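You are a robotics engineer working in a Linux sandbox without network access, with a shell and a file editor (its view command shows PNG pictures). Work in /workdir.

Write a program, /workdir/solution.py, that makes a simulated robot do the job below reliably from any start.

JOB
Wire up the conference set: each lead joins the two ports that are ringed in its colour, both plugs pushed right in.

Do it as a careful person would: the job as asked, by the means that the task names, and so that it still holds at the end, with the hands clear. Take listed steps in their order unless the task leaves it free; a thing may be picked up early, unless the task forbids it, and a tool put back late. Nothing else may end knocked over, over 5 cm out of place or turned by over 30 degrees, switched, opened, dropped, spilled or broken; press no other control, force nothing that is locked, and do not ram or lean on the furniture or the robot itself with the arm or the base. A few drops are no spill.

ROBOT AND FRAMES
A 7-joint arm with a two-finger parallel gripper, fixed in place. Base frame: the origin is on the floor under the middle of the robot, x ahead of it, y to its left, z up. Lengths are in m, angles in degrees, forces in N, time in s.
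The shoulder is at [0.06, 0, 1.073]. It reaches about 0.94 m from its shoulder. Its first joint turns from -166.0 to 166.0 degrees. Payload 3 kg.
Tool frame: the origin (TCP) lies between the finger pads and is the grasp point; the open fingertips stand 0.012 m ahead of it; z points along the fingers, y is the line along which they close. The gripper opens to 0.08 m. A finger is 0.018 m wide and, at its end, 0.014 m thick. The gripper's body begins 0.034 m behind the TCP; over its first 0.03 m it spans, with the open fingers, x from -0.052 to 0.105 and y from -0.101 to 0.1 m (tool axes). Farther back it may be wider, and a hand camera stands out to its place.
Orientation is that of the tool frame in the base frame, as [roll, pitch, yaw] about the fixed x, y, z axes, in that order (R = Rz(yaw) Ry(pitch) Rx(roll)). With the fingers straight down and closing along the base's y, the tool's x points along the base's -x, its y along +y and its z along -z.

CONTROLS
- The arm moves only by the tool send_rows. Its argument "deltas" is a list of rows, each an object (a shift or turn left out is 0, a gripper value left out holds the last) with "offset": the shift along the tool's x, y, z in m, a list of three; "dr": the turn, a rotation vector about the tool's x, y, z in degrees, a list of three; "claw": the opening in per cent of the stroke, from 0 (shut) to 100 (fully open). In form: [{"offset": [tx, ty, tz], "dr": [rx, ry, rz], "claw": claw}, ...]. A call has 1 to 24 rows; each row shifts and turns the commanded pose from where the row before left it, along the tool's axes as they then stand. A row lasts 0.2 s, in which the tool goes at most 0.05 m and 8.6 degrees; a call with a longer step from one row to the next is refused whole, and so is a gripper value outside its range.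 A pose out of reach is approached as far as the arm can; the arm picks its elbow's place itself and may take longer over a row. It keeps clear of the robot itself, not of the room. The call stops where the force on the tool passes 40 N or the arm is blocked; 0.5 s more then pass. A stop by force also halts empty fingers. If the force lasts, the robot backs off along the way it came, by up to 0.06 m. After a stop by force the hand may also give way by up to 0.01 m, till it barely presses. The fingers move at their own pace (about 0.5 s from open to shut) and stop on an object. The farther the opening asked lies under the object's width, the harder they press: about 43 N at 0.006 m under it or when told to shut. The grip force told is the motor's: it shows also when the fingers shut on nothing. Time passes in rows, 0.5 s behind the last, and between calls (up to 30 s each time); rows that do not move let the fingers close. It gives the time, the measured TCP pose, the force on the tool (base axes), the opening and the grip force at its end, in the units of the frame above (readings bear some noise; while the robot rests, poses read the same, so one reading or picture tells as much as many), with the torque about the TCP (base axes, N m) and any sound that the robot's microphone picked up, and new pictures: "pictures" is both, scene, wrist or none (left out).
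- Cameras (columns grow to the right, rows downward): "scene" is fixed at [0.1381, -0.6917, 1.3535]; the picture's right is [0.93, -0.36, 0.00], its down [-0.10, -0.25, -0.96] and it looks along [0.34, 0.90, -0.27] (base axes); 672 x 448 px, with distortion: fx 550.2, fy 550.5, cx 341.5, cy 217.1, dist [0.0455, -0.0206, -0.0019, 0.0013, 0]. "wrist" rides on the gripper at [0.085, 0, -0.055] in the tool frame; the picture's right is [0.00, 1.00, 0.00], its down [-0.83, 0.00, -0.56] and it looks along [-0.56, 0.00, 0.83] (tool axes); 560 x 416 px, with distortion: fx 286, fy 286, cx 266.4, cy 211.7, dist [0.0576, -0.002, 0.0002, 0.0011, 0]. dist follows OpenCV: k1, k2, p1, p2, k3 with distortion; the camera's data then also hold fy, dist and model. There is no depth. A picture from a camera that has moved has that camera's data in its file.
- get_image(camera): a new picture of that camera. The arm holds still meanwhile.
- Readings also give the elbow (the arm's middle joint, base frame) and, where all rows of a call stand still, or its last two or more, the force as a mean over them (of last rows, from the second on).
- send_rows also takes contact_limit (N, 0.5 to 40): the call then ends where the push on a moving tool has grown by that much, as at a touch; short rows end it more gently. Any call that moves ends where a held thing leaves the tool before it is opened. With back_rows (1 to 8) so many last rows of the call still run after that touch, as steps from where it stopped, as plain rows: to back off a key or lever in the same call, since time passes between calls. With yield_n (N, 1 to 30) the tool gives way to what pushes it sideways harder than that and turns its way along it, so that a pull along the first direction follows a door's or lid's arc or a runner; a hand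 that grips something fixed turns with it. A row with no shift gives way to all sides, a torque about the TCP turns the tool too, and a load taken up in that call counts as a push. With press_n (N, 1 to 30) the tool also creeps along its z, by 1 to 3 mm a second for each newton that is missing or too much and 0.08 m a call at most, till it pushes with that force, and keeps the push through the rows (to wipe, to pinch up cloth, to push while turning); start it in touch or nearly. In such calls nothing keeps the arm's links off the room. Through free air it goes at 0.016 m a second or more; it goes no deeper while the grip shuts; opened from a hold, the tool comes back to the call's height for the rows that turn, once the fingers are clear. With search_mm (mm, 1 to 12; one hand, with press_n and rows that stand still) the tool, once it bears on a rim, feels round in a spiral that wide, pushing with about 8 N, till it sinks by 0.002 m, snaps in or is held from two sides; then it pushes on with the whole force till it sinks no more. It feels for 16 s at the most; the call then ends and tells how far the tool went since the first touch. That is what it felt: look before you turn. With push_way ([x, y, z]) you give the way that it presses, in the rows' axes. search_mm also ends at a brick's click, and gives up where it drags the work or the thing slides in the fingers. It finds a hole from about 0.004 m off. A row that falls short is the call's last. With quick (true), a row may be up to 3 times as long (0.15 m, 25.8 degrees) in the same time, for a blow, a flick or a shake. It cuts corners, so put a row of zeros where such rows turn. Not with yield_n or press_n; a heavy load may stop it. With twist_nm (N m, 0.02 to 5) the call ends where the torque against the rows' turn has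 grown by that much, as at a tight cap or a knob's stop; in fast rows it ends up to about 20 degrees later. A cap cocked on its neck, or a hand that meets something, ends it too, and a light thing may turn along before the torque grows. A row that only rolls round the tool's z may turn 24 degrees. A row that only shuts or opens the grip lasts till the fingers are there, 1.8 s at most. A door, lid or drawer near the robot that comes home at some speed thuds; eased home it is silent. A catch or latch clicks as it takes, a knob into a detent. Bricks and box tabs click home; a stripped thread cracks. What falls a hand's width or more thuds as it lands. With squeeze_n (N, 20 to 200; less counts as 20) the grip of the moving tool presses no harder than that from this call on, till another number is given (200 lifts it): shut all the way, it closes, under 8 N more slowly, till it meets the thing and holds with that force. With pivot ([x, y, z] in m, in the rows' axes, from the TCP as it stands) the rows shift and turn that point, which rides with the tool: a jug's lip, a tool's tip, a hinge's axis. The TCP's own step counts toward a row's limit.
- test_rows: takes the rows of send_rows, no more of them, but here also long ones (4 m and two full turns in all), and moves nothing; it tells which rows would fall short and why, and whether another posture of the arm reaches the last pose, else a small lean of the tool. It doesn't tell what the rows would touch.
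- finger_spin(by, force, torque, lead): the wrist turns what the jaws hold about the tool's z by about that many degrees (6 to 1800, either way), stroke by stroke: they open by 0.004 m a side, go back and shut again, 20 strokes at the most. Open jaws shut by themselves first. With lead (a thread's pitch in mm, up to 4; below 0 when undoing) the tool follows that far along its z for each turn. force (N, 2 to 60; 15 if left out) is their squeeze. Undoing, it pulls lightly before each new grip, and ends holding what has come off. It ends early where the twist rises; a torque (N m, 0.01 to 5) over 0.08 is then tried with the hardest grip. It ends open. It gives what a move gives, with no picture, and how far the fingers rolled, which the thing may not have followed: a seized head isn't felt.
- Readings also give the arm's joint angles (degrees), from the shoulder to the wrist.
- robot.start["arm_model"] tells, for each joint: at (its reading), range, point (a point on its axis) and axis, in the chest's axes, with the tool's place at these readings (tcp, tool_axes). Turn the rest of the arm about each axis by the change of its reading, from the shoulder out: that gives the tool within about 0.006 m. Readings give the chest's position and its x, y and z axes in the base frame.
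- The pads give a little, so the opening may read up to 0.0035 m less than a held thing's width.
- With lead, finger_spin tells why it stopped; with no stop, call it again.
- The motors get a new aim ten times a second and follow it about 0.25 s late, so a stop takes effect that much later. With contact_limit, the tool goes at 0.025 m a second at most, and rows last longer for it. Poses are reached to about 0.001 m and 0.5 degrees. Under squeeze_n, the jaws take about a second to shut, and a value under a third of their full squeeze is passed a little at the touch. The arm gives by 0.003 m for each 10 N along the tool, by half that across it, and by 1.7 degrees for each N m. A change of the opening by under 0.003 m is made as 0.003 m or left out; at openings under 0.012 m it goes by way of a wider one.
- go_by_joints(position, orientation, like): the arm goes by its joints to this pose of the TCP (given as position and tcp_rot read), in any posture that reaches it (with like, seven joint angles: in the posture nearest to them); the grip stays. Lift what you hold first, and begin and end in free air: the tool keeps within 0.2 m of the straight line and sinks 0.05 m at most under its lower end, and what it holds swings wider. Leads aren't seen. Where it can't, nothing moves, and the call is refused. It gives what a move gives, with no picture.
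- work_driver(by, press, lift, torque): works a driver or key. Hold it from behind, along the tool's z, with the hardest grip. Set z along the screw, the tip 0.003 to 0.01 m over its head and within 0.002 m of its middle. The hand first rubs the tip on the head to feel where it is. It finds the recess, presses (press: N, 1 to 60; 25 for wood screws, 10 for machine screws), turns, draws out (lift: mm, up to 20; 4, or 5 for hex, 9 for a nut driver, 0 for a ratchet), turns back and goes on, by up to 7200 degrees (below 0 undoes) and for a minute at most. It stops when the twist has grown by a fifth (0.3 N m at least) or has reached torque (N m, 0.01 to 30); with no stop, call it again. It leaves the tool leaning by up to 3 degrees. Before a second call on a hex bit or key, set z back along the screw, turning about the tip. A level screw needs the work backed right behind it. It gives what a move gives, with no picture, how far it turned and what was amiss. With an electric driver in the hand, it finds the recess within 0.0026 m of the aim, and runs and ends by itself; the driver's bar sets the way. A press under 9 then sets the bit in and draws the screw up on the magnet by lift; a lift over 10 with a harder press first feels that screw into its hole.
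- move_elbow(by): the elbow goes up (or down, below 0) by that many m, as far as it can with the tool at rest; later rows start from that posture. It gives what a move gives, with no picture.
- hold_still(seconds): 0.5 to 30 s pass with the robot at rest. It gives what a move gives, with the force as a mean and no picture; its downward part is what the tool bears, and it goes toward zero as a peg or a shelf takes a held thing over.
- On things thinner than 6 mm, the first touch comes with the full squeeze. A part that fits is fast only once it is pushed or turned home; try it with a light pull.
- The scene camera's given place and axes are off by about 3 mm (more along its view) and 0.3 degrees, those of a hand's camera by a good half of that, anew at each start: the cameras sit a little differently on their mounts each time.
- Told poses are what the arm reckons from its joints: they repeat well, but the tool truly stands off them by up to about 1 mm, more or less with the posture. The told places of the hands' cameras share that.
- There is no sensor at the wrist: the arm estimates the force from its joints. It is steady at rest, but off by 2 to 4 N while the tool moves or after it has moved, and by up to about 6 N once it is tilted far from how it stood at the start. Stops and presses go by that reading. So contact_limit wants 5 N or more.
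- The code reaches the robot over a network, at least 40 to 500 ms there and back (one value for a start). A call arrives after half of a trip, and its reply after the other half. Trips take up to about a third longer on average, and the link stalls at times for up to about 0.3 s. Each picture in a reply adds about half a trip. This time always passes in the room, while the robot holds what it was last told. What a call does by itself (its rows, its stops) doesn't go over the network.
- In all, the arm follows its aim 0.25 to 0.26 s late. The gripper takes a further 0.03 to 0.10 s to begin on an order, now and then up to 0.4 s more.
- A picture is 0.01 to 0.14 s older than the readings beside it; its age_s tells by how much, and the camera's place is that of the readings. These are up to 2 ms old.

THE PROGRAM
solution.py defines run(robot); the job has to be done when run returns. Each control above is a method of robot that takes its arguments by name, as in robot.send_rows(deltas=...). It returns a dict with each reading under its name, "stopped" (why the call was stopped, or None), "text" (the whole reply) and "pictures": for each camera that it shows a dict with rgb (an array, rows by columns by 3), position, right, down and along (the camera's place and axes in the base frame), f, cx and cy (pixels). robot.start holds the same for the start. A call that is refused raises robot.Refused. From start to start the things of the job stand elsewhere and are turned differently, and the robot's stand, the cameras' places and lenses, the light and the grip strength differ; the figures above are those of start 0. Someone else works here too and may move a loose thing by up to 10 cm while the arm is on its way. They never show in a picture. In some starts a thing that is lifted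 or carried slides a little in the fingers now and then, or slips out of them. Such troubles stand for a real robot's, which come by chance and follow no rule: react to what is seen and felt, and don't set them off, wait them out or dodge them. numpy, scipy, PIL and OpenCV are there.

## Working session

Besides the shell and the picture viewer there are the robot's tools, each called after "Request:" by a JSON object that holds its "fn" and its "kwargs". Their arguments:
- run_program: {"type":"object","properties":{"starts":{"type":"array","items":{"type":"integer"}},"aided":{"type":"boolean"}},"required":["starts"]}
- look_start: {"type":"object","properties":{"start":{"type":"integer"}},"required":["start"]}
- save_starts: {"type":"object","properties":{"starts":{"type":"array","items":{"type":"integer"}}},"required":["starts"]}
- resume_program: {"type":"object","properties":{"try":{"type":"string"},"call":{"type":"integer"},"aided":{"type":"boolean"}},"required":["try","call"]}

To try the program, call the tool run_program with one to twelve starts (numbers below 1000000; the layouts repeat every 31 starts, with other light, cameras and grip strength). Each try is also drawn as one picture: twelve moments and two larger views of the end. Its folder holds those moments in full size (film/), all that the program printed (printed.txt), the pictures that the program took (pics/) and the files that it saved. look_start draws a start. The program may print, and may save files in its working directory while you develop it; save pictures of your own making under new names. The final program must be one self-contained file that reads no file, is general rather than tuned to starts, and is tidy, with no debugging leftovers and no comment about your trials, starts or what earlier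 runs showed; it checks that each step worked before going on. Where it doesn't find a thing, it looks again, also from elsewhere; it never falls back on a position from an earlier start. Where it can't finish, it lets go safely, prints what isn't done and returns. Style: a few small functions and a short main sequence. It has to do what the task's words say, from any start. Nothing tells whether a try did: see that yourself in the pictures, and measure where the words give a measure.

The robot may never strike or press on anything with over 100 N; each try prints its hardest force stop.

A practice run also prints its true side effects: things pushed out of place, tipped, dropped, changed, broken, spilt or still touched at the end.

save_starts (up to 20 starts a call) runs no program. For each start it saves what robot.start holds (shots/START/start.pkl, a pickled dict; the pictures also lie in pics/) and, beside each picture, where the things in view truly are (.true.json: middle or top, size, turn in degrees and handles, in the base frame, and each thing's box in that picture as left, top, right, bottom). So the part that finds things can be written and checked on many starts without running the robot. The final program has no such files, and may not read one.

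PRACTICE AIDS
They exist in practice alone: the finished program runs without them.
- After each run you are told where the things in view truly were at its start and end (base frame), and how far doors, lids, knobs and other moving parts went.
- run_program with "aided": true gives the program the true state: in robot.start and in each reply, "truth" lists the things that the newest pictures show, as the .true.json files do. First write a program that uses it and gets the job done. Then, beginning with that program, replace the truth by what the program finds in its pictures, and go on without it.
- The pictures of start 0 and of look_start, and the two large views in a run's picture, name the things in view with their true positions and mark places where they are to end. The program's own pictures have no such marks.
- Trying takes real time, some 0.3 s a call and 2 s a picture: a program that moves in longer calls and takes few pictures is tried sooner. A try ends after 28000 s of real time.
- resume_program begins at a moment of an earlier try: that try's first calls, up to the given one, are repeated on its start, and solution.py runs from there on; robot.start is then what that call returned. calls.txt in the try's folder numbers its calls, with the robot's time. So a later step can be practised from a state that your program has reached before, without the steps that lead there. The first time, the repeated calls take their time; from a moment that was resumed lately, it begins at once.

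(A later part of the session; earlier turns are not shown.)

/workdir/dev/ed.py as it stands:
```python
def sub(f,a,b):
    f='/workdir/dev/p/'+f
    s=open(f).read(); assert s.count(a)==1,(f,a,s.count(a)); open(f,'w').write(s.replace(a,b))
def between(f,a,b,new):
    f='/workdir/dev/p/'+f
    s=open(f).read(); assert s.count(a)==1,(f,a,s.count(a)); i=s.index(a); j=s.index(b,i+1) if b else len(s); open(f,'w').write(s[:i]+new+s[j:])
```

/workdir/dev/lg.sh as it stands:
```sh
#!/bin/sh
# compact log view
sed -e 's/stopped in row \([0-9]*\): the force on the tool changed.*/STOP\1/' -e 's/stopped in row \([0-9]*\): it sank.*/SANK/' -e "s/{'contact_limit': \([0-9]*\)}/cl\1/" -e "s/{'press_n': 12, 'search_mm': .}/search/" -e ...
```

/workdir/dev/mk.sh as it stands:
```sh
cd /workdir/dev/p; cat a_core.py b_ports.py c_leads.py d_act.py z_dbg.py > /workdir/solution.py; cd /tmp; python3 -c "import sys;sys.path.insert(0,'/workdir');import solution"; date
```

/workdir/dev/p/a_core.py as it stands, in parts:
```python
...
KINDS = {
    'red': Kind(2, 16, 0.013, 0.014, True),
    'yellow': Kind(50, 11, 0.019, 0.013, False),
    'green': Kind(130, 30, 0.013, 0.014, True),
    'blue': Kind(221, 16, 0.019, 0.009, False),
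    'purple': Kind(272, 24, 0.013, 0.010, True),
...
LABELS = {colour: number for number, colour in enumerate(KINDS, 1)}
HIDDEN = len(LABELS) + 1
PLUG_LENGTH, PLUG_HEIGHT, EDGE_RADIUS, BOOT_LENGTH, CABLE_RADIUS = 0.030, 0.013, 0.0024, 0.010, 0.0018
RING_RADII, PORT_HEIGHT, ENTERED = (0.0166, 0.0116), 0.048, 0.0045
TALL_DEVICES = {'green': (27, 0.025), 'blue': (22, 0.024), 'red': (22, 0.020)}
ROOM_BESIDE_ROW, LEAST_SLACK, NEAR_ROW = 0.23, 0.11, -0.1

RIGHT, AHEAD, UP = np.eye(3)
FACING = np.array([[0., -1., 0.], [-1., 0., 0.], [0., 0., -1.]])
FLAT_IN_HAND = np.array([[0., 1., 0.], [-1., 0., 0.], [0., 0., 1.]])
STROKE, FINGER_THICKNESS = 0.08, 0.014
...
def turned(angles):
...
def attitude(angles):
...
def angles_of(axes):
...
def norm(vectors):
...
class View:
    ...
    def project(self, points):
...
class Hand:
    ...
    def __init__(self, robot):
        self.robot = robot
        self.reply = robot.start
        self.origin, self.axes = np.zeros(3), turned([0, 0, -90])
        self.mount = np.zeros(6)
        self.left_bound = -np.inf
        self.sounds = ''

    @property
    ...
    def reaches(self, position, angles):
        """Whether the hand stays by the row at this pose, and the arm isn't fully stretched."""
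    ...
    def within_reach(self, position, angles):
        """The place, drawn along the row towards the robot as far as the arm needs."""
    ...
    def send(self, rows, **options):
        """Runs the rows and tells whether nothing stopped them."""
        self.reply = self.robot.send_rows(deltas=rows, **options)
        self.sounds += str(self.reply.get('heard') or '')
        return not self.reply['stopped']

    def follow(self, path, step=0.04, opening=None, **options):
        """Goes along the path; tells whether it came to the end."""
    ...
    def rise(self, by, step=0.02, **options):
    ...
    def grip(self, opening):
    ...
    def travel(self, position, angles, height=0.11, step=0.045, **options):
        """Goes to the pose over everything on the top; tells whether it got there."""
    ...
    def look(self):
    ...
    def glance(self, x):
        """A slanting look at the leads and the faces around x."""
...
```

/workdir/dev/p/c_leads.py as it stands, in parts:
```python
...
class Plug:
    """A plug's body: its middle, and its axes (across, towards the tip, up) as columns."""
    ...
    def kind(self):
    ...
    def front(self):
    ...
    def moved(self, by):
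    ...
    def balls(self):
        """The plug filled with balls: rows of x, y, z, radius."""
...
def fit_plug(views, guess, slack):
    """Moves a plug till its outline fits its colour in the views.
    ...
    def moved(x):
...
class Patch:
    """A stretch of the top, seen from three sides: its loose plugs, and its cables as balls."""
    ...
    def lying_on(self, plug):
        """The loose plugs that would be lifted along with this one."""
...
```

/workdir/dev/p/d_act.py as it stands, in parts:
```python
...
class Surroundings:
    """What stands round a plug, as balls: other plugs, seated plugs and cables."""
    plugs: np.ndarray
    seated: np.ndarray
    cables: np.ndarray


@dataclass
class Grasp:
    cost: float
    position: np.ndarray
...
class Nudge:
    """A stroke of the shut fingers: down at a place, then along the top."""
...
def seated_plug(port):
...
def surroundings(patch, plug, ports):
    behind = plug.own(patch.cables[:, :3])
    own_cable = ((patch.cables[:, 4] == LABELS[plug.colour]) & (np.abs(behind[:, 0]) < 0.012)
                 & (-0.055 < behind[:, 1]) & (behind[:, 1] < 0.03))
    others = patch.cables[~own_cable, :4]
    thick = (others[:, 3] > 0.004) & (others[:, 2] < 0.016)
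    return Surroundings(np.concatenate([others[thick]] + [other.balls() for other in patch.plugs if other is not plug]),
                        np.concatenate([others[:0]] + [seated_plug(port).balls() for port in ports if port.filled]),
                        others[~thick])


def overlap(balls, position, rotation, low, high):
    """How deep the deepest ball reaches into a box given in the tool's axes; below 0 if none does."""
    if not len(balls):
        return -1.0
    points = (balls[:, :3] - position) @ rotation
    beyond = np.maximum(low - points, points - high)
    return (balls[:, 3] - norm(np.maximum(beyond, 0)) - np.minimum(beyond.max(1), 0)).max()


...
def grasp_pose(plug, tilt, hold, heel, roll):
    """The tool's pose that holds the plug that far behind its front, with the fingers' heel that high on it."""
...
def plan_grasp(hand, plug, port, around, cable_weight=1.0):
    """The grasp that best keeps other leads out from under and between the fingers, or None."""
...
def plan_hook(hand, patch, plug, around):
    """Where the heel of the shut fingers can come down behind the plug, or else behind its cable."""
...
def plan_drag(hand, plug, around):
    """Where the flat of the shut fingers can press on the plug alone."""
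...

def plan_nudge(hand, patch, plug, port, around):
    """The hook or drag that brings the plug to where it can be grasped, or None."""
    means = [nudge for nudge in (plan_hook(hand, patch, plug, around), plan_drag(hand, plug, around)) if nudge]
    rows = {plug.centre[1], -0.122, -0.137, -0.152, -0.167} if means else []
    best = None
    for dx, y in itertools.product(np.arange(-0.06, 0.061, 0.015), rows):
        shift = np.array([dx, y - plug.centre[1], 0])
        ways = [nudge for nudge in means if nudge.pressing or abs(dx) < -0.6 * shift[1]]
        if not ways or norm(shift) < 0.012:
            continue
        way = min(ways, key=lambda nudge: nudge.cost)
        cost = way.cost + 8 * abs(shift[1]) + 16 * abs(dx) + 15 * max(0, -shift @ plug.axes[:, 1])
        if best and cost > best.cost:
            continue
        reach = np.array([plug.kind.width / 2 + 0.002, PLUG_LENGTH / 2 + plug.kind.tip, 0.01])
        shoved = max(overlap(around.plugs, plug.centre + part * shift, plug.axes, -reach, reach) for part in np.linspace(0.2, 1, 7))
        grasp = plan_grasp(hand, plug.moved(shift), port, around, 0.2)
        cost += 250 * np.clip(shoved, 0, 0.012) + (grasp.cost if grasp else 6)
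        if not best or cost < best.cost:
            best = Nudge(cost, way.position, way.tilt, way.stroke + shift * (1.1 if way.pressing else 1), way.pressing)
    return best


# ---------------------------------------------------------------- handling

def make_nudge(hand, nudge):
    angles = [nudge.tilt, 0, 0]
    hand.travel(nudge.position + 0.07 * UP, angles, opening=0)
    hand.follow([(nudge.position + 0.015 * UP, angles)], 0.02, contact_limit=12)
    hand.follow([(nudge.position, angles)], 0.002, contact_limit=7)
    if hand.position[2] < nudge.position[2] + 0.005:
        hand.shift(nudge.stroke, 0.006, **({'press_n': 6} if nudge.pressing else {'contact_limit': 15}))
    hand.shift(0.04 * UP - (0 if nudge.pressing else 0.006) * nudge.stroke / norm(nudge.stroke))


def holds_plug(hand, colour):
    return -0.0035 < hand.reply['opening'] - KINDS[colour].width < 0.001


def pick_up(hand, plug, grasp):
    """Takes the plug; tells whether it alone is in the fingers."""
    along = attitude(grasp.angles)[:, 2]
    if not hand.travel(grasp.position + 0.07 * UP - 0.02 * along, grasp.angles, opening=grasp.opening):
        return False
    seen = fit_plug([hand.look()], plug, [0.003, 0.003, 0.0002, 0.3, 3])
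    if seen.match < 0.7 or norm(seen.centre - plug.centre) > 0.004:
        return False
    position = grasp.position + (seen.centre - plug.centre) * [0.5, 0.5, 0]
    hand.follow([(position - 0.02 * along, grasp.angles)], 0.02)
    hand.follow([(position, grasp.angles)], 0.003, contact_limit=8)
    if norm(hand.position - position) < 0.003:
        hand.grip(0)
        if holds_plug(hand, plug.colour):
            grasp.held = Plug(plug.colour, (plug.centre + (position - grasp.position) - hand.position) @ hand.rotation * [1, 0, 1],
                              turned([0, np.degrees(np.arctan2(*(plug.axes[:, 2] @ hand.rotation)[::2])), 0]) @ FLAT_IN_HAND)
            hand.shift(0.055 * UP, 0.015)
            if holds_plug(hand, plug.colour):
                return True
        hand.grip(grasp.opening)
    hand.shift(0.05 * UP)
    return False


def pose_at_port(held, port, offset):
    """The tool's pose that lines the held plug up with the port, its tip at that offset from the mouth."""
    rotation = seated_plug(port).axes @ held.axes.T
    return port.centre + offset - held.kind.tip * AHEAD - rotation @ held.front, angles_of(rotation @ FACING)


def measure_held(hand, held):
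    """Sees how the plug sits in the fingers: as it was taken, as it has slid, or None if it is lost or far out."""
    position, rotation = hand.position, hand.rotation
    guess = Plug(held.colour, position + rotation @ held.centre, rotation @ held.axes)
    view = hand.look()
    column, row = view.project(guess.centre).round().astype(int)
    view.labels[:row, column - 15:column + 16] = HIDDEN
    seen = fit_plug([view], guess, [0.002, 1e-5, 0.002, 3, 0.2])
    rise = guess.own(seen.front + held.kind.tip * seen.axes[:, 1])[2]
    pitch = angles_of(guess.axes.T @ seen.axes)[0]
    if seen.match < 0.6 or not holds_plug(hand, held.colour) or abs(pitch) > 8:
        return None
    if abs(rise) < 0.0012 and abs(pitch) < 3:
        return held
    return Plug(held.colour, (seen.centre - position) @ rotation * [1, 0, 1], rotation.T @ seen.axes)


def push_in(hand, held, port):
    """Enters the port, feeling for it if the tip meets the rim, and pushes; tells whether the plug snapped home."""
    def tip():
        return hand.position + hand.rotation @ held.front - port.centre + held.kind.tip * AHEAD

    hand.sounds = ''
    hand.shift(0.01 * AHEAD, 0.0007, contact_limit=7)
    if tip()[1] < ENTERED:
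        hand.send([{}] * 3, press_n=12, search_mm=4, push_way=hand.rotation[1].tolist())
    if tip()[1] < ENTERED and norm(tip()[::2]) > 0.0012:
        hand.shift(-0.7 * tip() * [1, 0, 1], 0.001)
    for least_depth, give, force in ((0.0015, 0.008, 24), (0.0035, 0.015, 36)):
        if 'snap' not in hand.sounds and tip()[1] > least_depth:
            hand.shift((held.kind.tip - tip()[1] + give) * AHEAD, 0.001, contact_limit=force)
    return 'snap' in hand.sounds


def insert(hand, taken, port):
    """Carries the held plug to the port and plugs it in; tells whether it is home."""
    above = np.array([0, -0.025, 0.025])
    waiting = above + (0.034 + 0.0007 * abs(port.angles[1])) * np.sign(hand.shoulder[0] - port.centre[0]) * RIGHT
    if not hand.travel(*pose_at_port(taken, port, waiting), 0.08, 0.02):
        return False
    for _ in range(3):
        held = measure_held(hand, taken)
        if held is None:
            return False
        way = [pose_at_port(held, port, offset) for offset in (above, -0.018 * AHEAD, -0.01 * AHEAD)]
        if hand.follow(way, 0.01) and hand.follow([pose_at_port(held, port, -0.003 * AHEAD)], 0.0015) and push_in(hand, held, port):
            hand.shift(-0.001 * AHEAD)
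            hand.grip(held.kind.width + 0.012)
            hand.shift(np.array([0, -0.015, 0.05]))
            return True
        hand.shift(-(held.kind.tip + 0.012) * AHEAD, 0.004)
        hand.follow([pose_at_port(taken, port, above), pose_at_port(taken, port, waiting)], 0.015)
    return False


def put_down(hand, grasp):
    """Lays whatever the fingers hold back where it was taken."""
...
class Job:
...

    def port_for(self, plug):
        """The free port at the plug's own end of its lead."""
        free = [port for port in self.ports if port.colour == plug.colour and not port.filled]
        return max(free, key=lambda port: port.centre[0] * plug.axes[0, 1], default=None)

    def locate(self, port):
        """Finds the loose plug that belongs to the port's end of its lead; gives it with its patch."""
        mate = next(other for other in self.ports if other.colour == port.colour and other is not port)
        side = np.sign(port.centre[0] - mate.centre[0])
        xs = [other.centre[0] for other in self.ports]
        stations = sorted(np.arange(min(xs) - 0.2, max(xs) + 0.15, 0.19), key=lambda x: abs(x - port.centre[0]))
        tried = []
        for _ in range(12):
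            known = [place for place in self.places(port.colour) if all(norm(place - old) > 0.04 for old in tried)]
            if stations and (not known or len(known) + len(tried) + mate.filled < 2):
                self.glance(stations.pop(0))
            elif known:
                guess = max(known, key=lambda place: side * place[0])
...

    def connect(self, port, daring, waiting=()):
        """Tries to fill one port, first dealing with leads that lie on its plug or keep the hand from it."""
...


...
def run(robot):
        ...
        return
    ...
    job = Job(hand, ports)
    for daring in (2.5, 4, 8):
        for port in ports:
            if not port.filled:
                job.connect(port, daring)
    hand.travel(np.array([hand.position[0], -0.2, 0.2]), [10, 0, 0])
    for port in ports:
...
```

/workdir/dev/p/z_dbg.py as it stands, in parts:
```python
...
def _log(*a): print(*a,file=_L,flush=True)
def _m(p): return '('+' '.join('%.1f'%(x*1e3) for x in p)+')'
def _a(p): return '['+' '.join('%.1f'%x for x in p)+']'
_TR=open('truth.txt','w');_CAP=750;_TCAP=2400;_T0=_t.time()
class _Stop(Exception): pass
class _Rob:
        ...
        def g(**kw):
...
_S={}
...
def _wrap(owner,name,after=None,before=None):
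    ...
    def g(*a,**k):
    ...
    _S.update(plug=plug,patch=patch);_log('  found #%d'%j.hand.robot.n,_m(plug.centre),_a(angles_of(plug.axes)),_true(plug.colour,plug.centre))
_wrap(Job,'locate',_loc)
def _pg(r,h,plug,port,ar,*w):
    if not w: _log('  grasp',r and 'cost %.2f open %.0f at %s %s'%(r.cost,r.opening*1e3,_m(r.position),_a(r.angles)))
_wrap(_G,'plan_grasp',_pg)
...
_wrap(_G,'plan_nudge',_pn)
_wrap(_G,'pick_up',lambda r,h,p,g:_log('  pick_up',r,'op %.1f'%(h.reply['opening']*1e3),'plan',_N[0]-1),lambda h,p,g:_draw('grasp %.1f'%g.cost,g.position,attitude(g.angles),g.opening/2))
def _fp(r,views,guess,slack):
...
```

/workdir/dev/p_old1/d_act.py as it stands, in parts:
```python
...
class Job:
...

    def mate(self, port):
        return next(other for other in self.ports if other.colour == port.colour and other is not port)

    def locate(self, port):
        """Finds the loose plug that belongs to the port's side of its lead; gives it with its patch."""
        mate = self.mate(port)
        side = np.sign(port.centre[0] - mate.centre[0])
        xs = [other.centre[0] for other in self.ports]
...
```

View /workdir/viz/a.png

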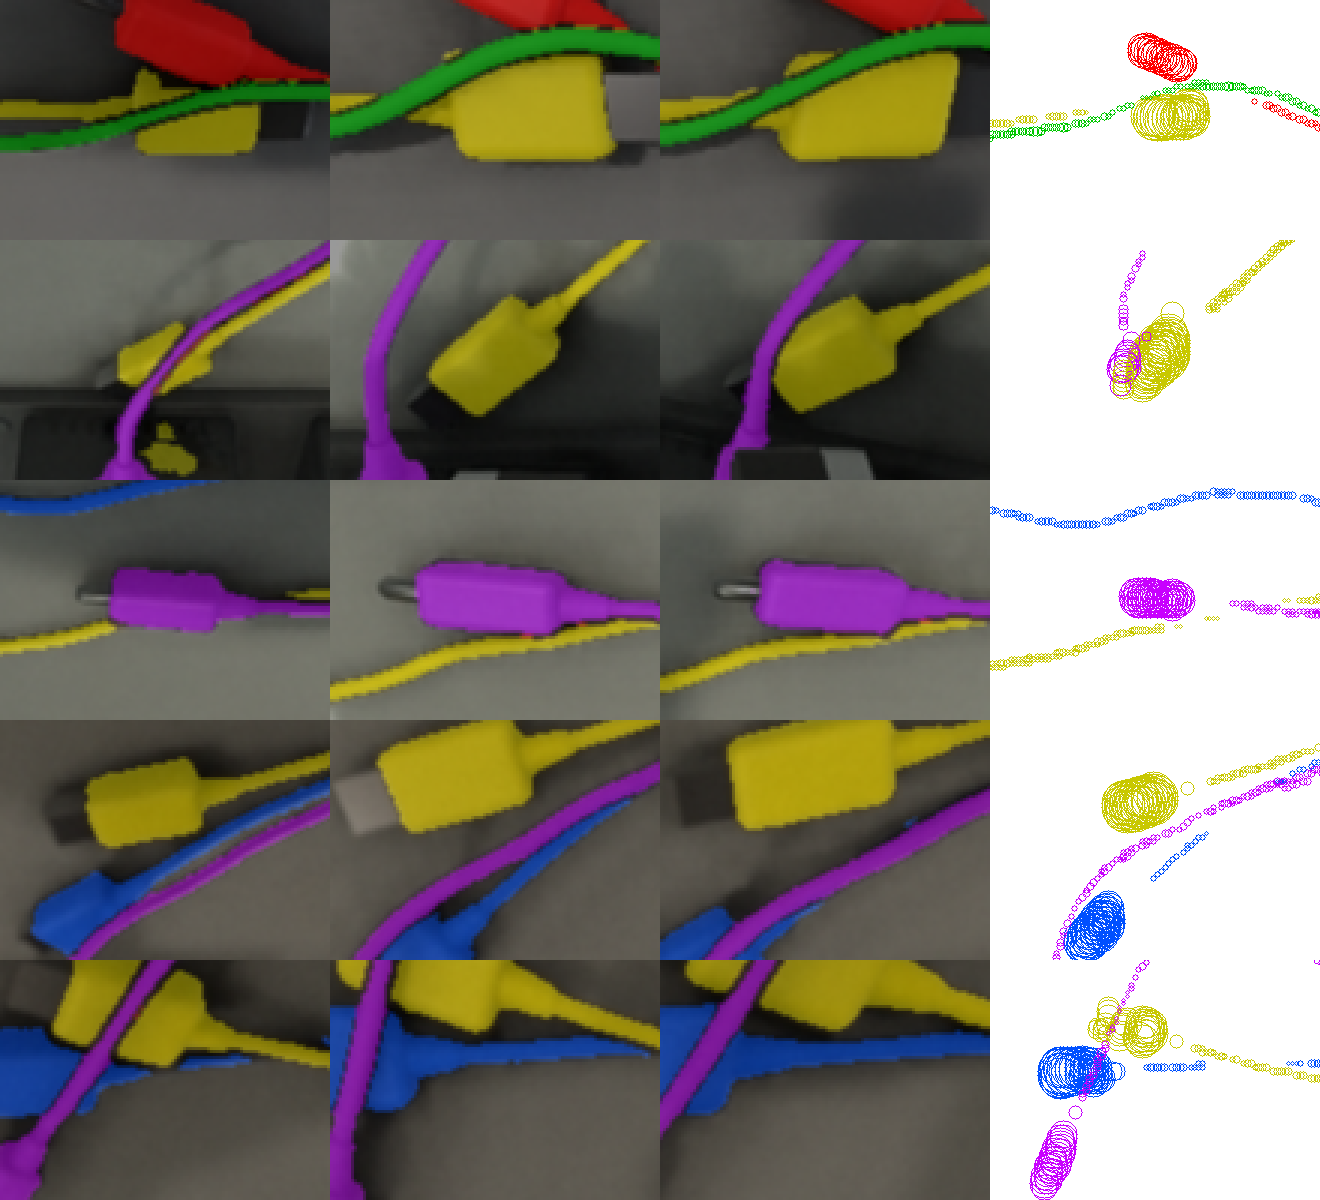

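```bash
cd /workdir/dev; cat > /tmp/e.py <<'E'
import sys;sys.path.insert(0,'/workdir/dev')
from ed import *
sub('a_core.py',"        self.sounds = ''\n","        self.sounds = set()\n")
sub('a_core.py',"        self.sounds += str(self.reply.get('heard') or '')\n","        self.sounds |= {sound for sound in ('snap', 'pop') if sound in str(self.reply.get('heard'))}\n")
sub('a_core.py',"0.23, 0.11, -0.1\n","0.23, 0.105, -0.1\n")
sub('d_act.py','''    """What stands round a plug, as balls: other plugs, seated plugs and cables."""
    plugs: np.ndarray
    seated: np.ndarray
    cables: np.ndarray
''','''    """What stands round a plug, as balls: other plugs, seated plugs and cables.

    tethers holds the two ends and the cable of each lead that is plugged in at both ends.
    """
    plugs: np.ndarray
    seated: np.ndarray
    cables: np.ndarray
    tethers: list
''')
between('d_act.py',"    return Surroundings(np.concatenate","\n\ndef overlap","""    tethers = [(np.array([a.centre, b.centre])[:, :2] - [0, PLUG_LENGTH + BOOT_LENGTH],
                patch.cables[patch.cables[:, 4] == LABELS[a.colour], :2])
               for a, b in itertools.combinations(ports, 2) if a.colour == b.colour and a.filled and b.filled]
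    return Surroundings(np.concatenate([others[thick]] + [other.balls() for other in patch.plugs if other is not plug]),
                        np.concatenate([others[:0]] + [seated_plug(port).balls() for port in ports if port.filled]),
                        others[~thick], tethers)
""")
between('d_act.py',"def plan_nudge(","\n\n# ---------------------------------------------------------------- handling",'''def strain(around, start, stroke):
    """By how much a stroke of the fingers would overstretch a lead that is plugged in at both ends."""
    track = start[:2] + np.linspace(0, 1, 8)[:, None] * stroke[:2] - [0, 0.02]
    return max([0] + [norm(ends - track[-1]).sum() - norm(ends[0] - ends[1]) - LEAST_SLACK
                      for ends, cable in around.tethers if (norm(cable[:, None] - track) < 0.02).any()])


def plan_nudge(hand, patch, plug, port, around, futile=()):
    """The hook or drag that brings the plug to where it can be grasped, or None. Futile strokes are avoided."""
    means = [nudge for nudge in (plan_hook(hand, patch, plug, around), plan_drag(hand, plug, around)) if nudge]
    best = None
    for dx, y in itertools.product(np.arange(-0.06, 0.061, 0.015), {min(plug.centre[1], NEAR_ROW), -0.122, -0.137, -0.152, -0.167}):
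        shift = np.array([dx, y - plug.centre[1], 0])
        ways = [nudge for nudge in means if nudge.pressing or abs(dx) < -0.6 * shift[1]]
        if not ways or norm(shift) < 0.012:
            continue
        way = min(ways, key=lambda nudge: nudge.cost)
        stroke = way.stroke + shift * (1.1 if way.pressing else 1)
        cost = (way.cost + 8 * abs(shift[1]) + 16 * abs(dx) + 15 * max(0, -shift @ plug.axes[:, 1])
                + 200 * strain(around, way.position, stroke)
                + 3 * sum(old @ stroke > 0.6 * norm(old) * norm(stroke) for old in futile))
        if (best and cost > best.cost) or not hand.reaches(way.position + stroke, [way.tilt, 0, 0]):
            continue
        half = np.array([plug.kind.width / 2 + 0.002, PLUG_LENGTH / 2 + plug.kind.tip, 0.01])
        shoved = max(overlap(around.plugs, plug.centre + part * shift, plug.axes, -half, half) for part in np.linspace(0.2, 1, 7))
        grasp = plan_grasp(hand, plug.moved(shift), port, around, 0.2)
        cost += 250 * np.clip(shoved, 0, 0.012) + (grasp.cost if grasp else 6)
        if not best or cost < best.cost:
            best = Nudge(cost, way.position, way.tilt, stroke, way.pressing)
    return best
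''')
between('d_act.py',"def make_nudge(","def pose_at_port",'''def make_nudge(hand, nudge):
    angles = [nudge.tilt, 0, 0]
    if not hand.travel(hand.within_reach(nudge.position + 0.07 * UP, angles), angles, opening=0):
        return
    hand.follow([(nudge.position + 0.015 * UP, angles)], 0.02, contact_limit=12)
    hand.follow([(nudge.position, angles)], 0.002, contact_limit=7)
    if hand.position[2] < nudge.position[2] + 0.005:
        hand.shift(nudge.stroke, 0.006, **({'press_n': 6} if nudge.pressing else {'contact_limit': 9}))
        free = hand.position + 0.007 * nudge.pressing * UP
        hand.follow([(free, angles), (free - nudge.stroke * min(1, 0.025 / norm(nudge.stroke)), angles)], 0.01)
    hand.rise(0.06, contact_limit=12)


def holds_plug(hand, colour):
    return -0.0035 < hand.reply['opening'] - KINDS[colour].width < 0.001


def take(hand, plug, grasp):
    """Shuts the fingers on the plug if it still lies there; tells whether it alone is between them."""
    along = attitude(grasp.angles)[:, 2]
    above = hand.within_reach(grasp.position + 0.07 * UP - 0.02 * along, grasp.angles)
    if not hand.travel(above, grasp.angles, opening=grasp.opening):
        return False
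    seen = fit_plug([hand.look()], plug, [0.003, 0.003, 0.0002, 0.3, 3])
    if seen.match < 0.7 or norm(seen.centre - plug.centre) > 0.004:
        return False
    correction = (seen.centre - plug.centre) * [0.5, 0.5, 0]
    position = grasp.position + correction
    hand.follow([(position - 0.02 * along, grasp.angles)], 0.02)
    hand.follow([(position, grasp.angles)], 0.003, contact_limit=8)
    if norm(hand.position - position) < 0.003:
        hand.grip(0)
        if holds_plug(hand, plug.colour):
            lean = np.degrees(np.arctan2(*(plug.axes[:, 2] @ hand.rotation)[::2]))
            centre = (plug.centre + correction - hand.position) @ hand.rotation * [1, 0, 1]
            grasp.held = Plug(plug.colour, centre, turned([0, lean, 0]) @ FLAT_IN_HAND)
            return True
        hand.grip(grasp.opening)
    hand.rise(0.05)
    return False


''')
sub('d_act.py',"    hand.sounds = ''\n","    hand.sounds.discard('snap')\n")
sub('d_act.py',"def insert(hand, taken, port):",'''def let_go(hand, held):
    hand.shift(-0.001 * AHEAD)
    hand.grip(held.kind.width + 0.012)
    hand.shift(np.array([0, -0.015, 0.05]))


def insert(hand, taken, port):''')
sub('d_act.py','''            hand.shift(-0.001 * AHEAD)
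            hand.grip(held.kind.width + 0.012)
            hand.shift(np.array([0, -0.015, 0.05]))
            return True
''','''            let_go(hand, held)
            return True
''')
sub('d_act.py',"    if not hand.travel(*pose_at_port(taken, port, waiting), 0.08, 0.02):","    if not hand.travel(*pose_at_port(taken, port, waiting), 0.08, 0.02, contact_limit=14):")
sub('d_act.py','''    hand.grip(grasp.opening)
    hand.shift(0.05 * UP)

''','''    hand.grip(grasp.opening)
    hand.rise(0.05)


def see_seated(hand, port):
    """The plug that stands in the port, or None."""
    hand.travel(port.centre + turned([0, port.angles[1], 0]) @ [0, -0.06, 0.05], port.angles, opening=STROKE)
    view = hand.look()
    circle = np.array([[np.cos(a), 0, np.sin(a)] for a in np.arange(24) * np.pi / 12])
    ring = [view.project(port.centre + radius * circle).round().astype(np.int32) for radius in RING_RADII]
    cv2.fillPoly(view.labels, ring, HIDDEN)
    cv2.polylines(view.labels, ring, True, HIDDEN, 3)
    plug = fit_plug([view], seated_plug(port), [0.001, 0.004, 0.0002, 0.2, 1])
    return plug if plug.match > 0.7 and plug.front[1] > -plug.kind.tip else None


def press_home(hand, plug, port):
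    """Grips a plug that stands out of its port, and pushes it right in."""
    position, rotation, held = grasp_pose(plug, port.angles[0], port.hold, 0.0015, 0)
    angles = angles_of(rotation @ FACING)
    hand.follow([(position + 0.025 * UP, angles)], 0.01, opening=plug.kind.width + 0.012)
    if hand.follow([(position, angles)], 0.003, contact_limit=8):
        hand.grip(0)
        if holds_plug(hand, plug.colour):
            push_in(hand, held, port)
    let_go(hand, held)


def make_sure(hand, port):
    """Looks at the port and presses its plug home if it stands out; tells whether a plug is right in."""
    plug = see_seated(hand, port)
    if plug and plug.front[1] < -SEATED_GAP:
        press_home(hand, plug, port)
        plug = see_seated(hand, port)
    return bool(plug) and plug.front[1] > -SEATED_GAP

''')
sub('a_core.py',"RING_RADII, PORT_HEIGHT, ENTERED = (0.0166, 0.0116), 0.048, 0.0045","RING_RADII, PORT_HEIGHT, ENTERED, SEATED_GAP = (0.0166, 0.0116), 0.048, 0.0045, 0.0025")
sub('d_act.py','''    def port_for(self, plug):''','''    def mate(self, port):
        return next(other for other in self.ports if other.colour == port.colour and other is not port)

    def port_for(self, plug):''')
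sub('d_act.py',"        mate = next(other for other in self.ports if other.colour == port.colour and other is not port)\n","        mate = self.mate(port)\n")
between('d_act.py',"    def connect(self","\n\nORDER",'''    def inspect(self):
        """Looks at every port to see whether its plug is right in."""
        self.hand.sounds.discard('pop')
        for port in sorted(self.ports, key=lambda port: port.centre[0], reverse=self.hand.position[0] > 0):
            port.filled = make_sure(self.hand, port)

    def clear_front(self, port):
        """Draws other leads' plugs out from where this port's lead would shut them in."""
        middle = port.centre[0] + 0.03 * np.sign(self.mate(port).centre[0] - port.centre[0])
        for _ in range(3):
            view = self.glance(middle)
            close = [place for colour, place in self.spots
                     if colour != port.colour and abs(place[0] - middle) < 0.09 and place[1] > NEAR_ROW]
            if not close:
                return
            place = min(close, key=lambda place: place[1])
            patch = Patch(self.hand, place, view)
            plug = next((plug for plug in patch.plugs if norm(plug.centre - place) < 0.02 and self.port_for(plug)), None)
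            nudge = plug and plan_nudge(self.hand, patch, plug, self.port_for(plug), surroundings(patch, plug, self.ports))
            if nudge is None or nudge.cost > 7:
                return
            make_nudge(self.hand, nudge)

    def connect(self, port, daring, waiting=()):
        """Tries to fill one port, first dealing with leads that lie on its plug or keep the hand from it."""
        self.clear_front(port)
        limit, nudges = daring, []
        for _ in range(6):
            if 'pop' in self.hand.sounds:
                self.inspect()
            plug, patch = (None, None) if port.filled else self.locate(port)
            if plug is None:
                return
            upper = [other for other in map(self.port_for, patch.lying_on(plug)) if other and other not in waiting]
            around = surroundings(patch, plug, self.ports)
            grasp = None if upper else plan_grasp(self.hand, plug, port, around)
            if upper:
                waiting += (port, upper[0])
                self.connect(upper[0], daring, waiting)
            elif grasp is None or grasp.cost > limit:
                futile = [stroke for place, stroke in nudges if norm(place - plug.centre) < 0.005]
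                nudge = plan_nudge(self.hand, patch, plug, port, around, futile)
                if nudge is None or nudge.cost > 4 + daring:
                    return
                make_nudge(self.hand, nudge)
                nudges.append((plug.centre, nudge.stroke))
                limit = daring
            elif take(self.hand, plug, grasp):
                port.filled = insert(self.hand, grasp.held, port)
                self.spots = [spot for spot in self.spots if spot[0] != port.colour]
                if port.filled:
                    return
                put_down(self.hand, grasp)
            else:
                limit = max(0.6, grasp.cost - 0.3)
''')
sub('d_act.py','''    for daring in (2.5, 4, 8):
        for port in ports:
            if not port.filled:
                job.connect(port, daring)
''','''    for daring in (2.5, 4, 8, 8):
        for port in ports:
            if not port.filled:
                job.connect(port, daring)
        job.inspect()
        if all(port.filled for port in ports):
            break
''')
sub('z_dbg.py',"_wrap(_G,'pick_up',","_wrap(_G,'take',")
sub('z_dbg.py',"_wrap(Job,'locate',_loc)","""_wrap(Job,'locate',_loc)
_wrap(_G,'plan_nudge',None,lambda h,patch,plug,*a:(_S.get('plug') is plug or _log('  CLEAR',plug.colour,_m(plug.centre)),_S.update(plug=plug,patch=patch)))
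_wrap(_G,'see_seated',lambda r,h,p:_log('  seated',p,r and _m(r.front-p.centre),'' if p.filled==(r is not None and r.front[1]>-SEATED_GAP) else 'CHANGED'))""")
sub('z_dbg.py',"_CAP=750;_TCAP=2400","_CAP=900;_TCAP=3000")
E
python /tmp/e.py; sh mk.sh; cd ..; python -c "import solution" && rm -f log.txt truth.txt; cat > dev/sm.sh <<'E'
#!/bin/sh
# summary of a batch
cd /workdir
for d in $(ls -d runs/$1_start* | sort -t t -k3 -n); do f=$d/log.txt
c() { grep -c "$1" $f; }
echo "${d#runs/} $(tail -n1 $f | cut -c5-32) nudge $(c 'nudge cost') clear $(c CLEAR) pickF $(c 'pick_up False') pushF $(c 'push_in False') NONE $(c 'held NONE') NF $(c 'NOT FOUND') resF $(c 'result.*False') FIRST $(c FIRST) carry $(c "14}.*stopped") pop $(c ' pop') CH $(c CHANGED) left $(c 'left the tool') $(c 'result.*True')/10 $(grep -o 'CAPPED\|Traceback' $f) $(cat $d/printed.txt | grep -c 'Not done')"
done
E
cat > dev/ev.sh <<'E'
#!/bin/sh
# events of a run, without the routine lines
sh /workdir/dev/lg.sh /workdir/runs/$1/log.txt | grep -v '^     #.*\(cl7\|cl8\|search\|cl24\|cl36\) \|^     #.*cl1[24] .*op [0-9.]* *$\|^     #.*cl9 .*op [0-9.]* *$\|fit #\|held same\|start tip\|push_in True\|result.*True\|^frame\|^g(\|seated.*) *$' | sed 's/T-e.*//;s/ 6.5)/)/;s/\[0.0 0.0 /[/' | cut -c1-150
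E
```

```text
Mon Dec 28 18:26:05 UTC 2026
```

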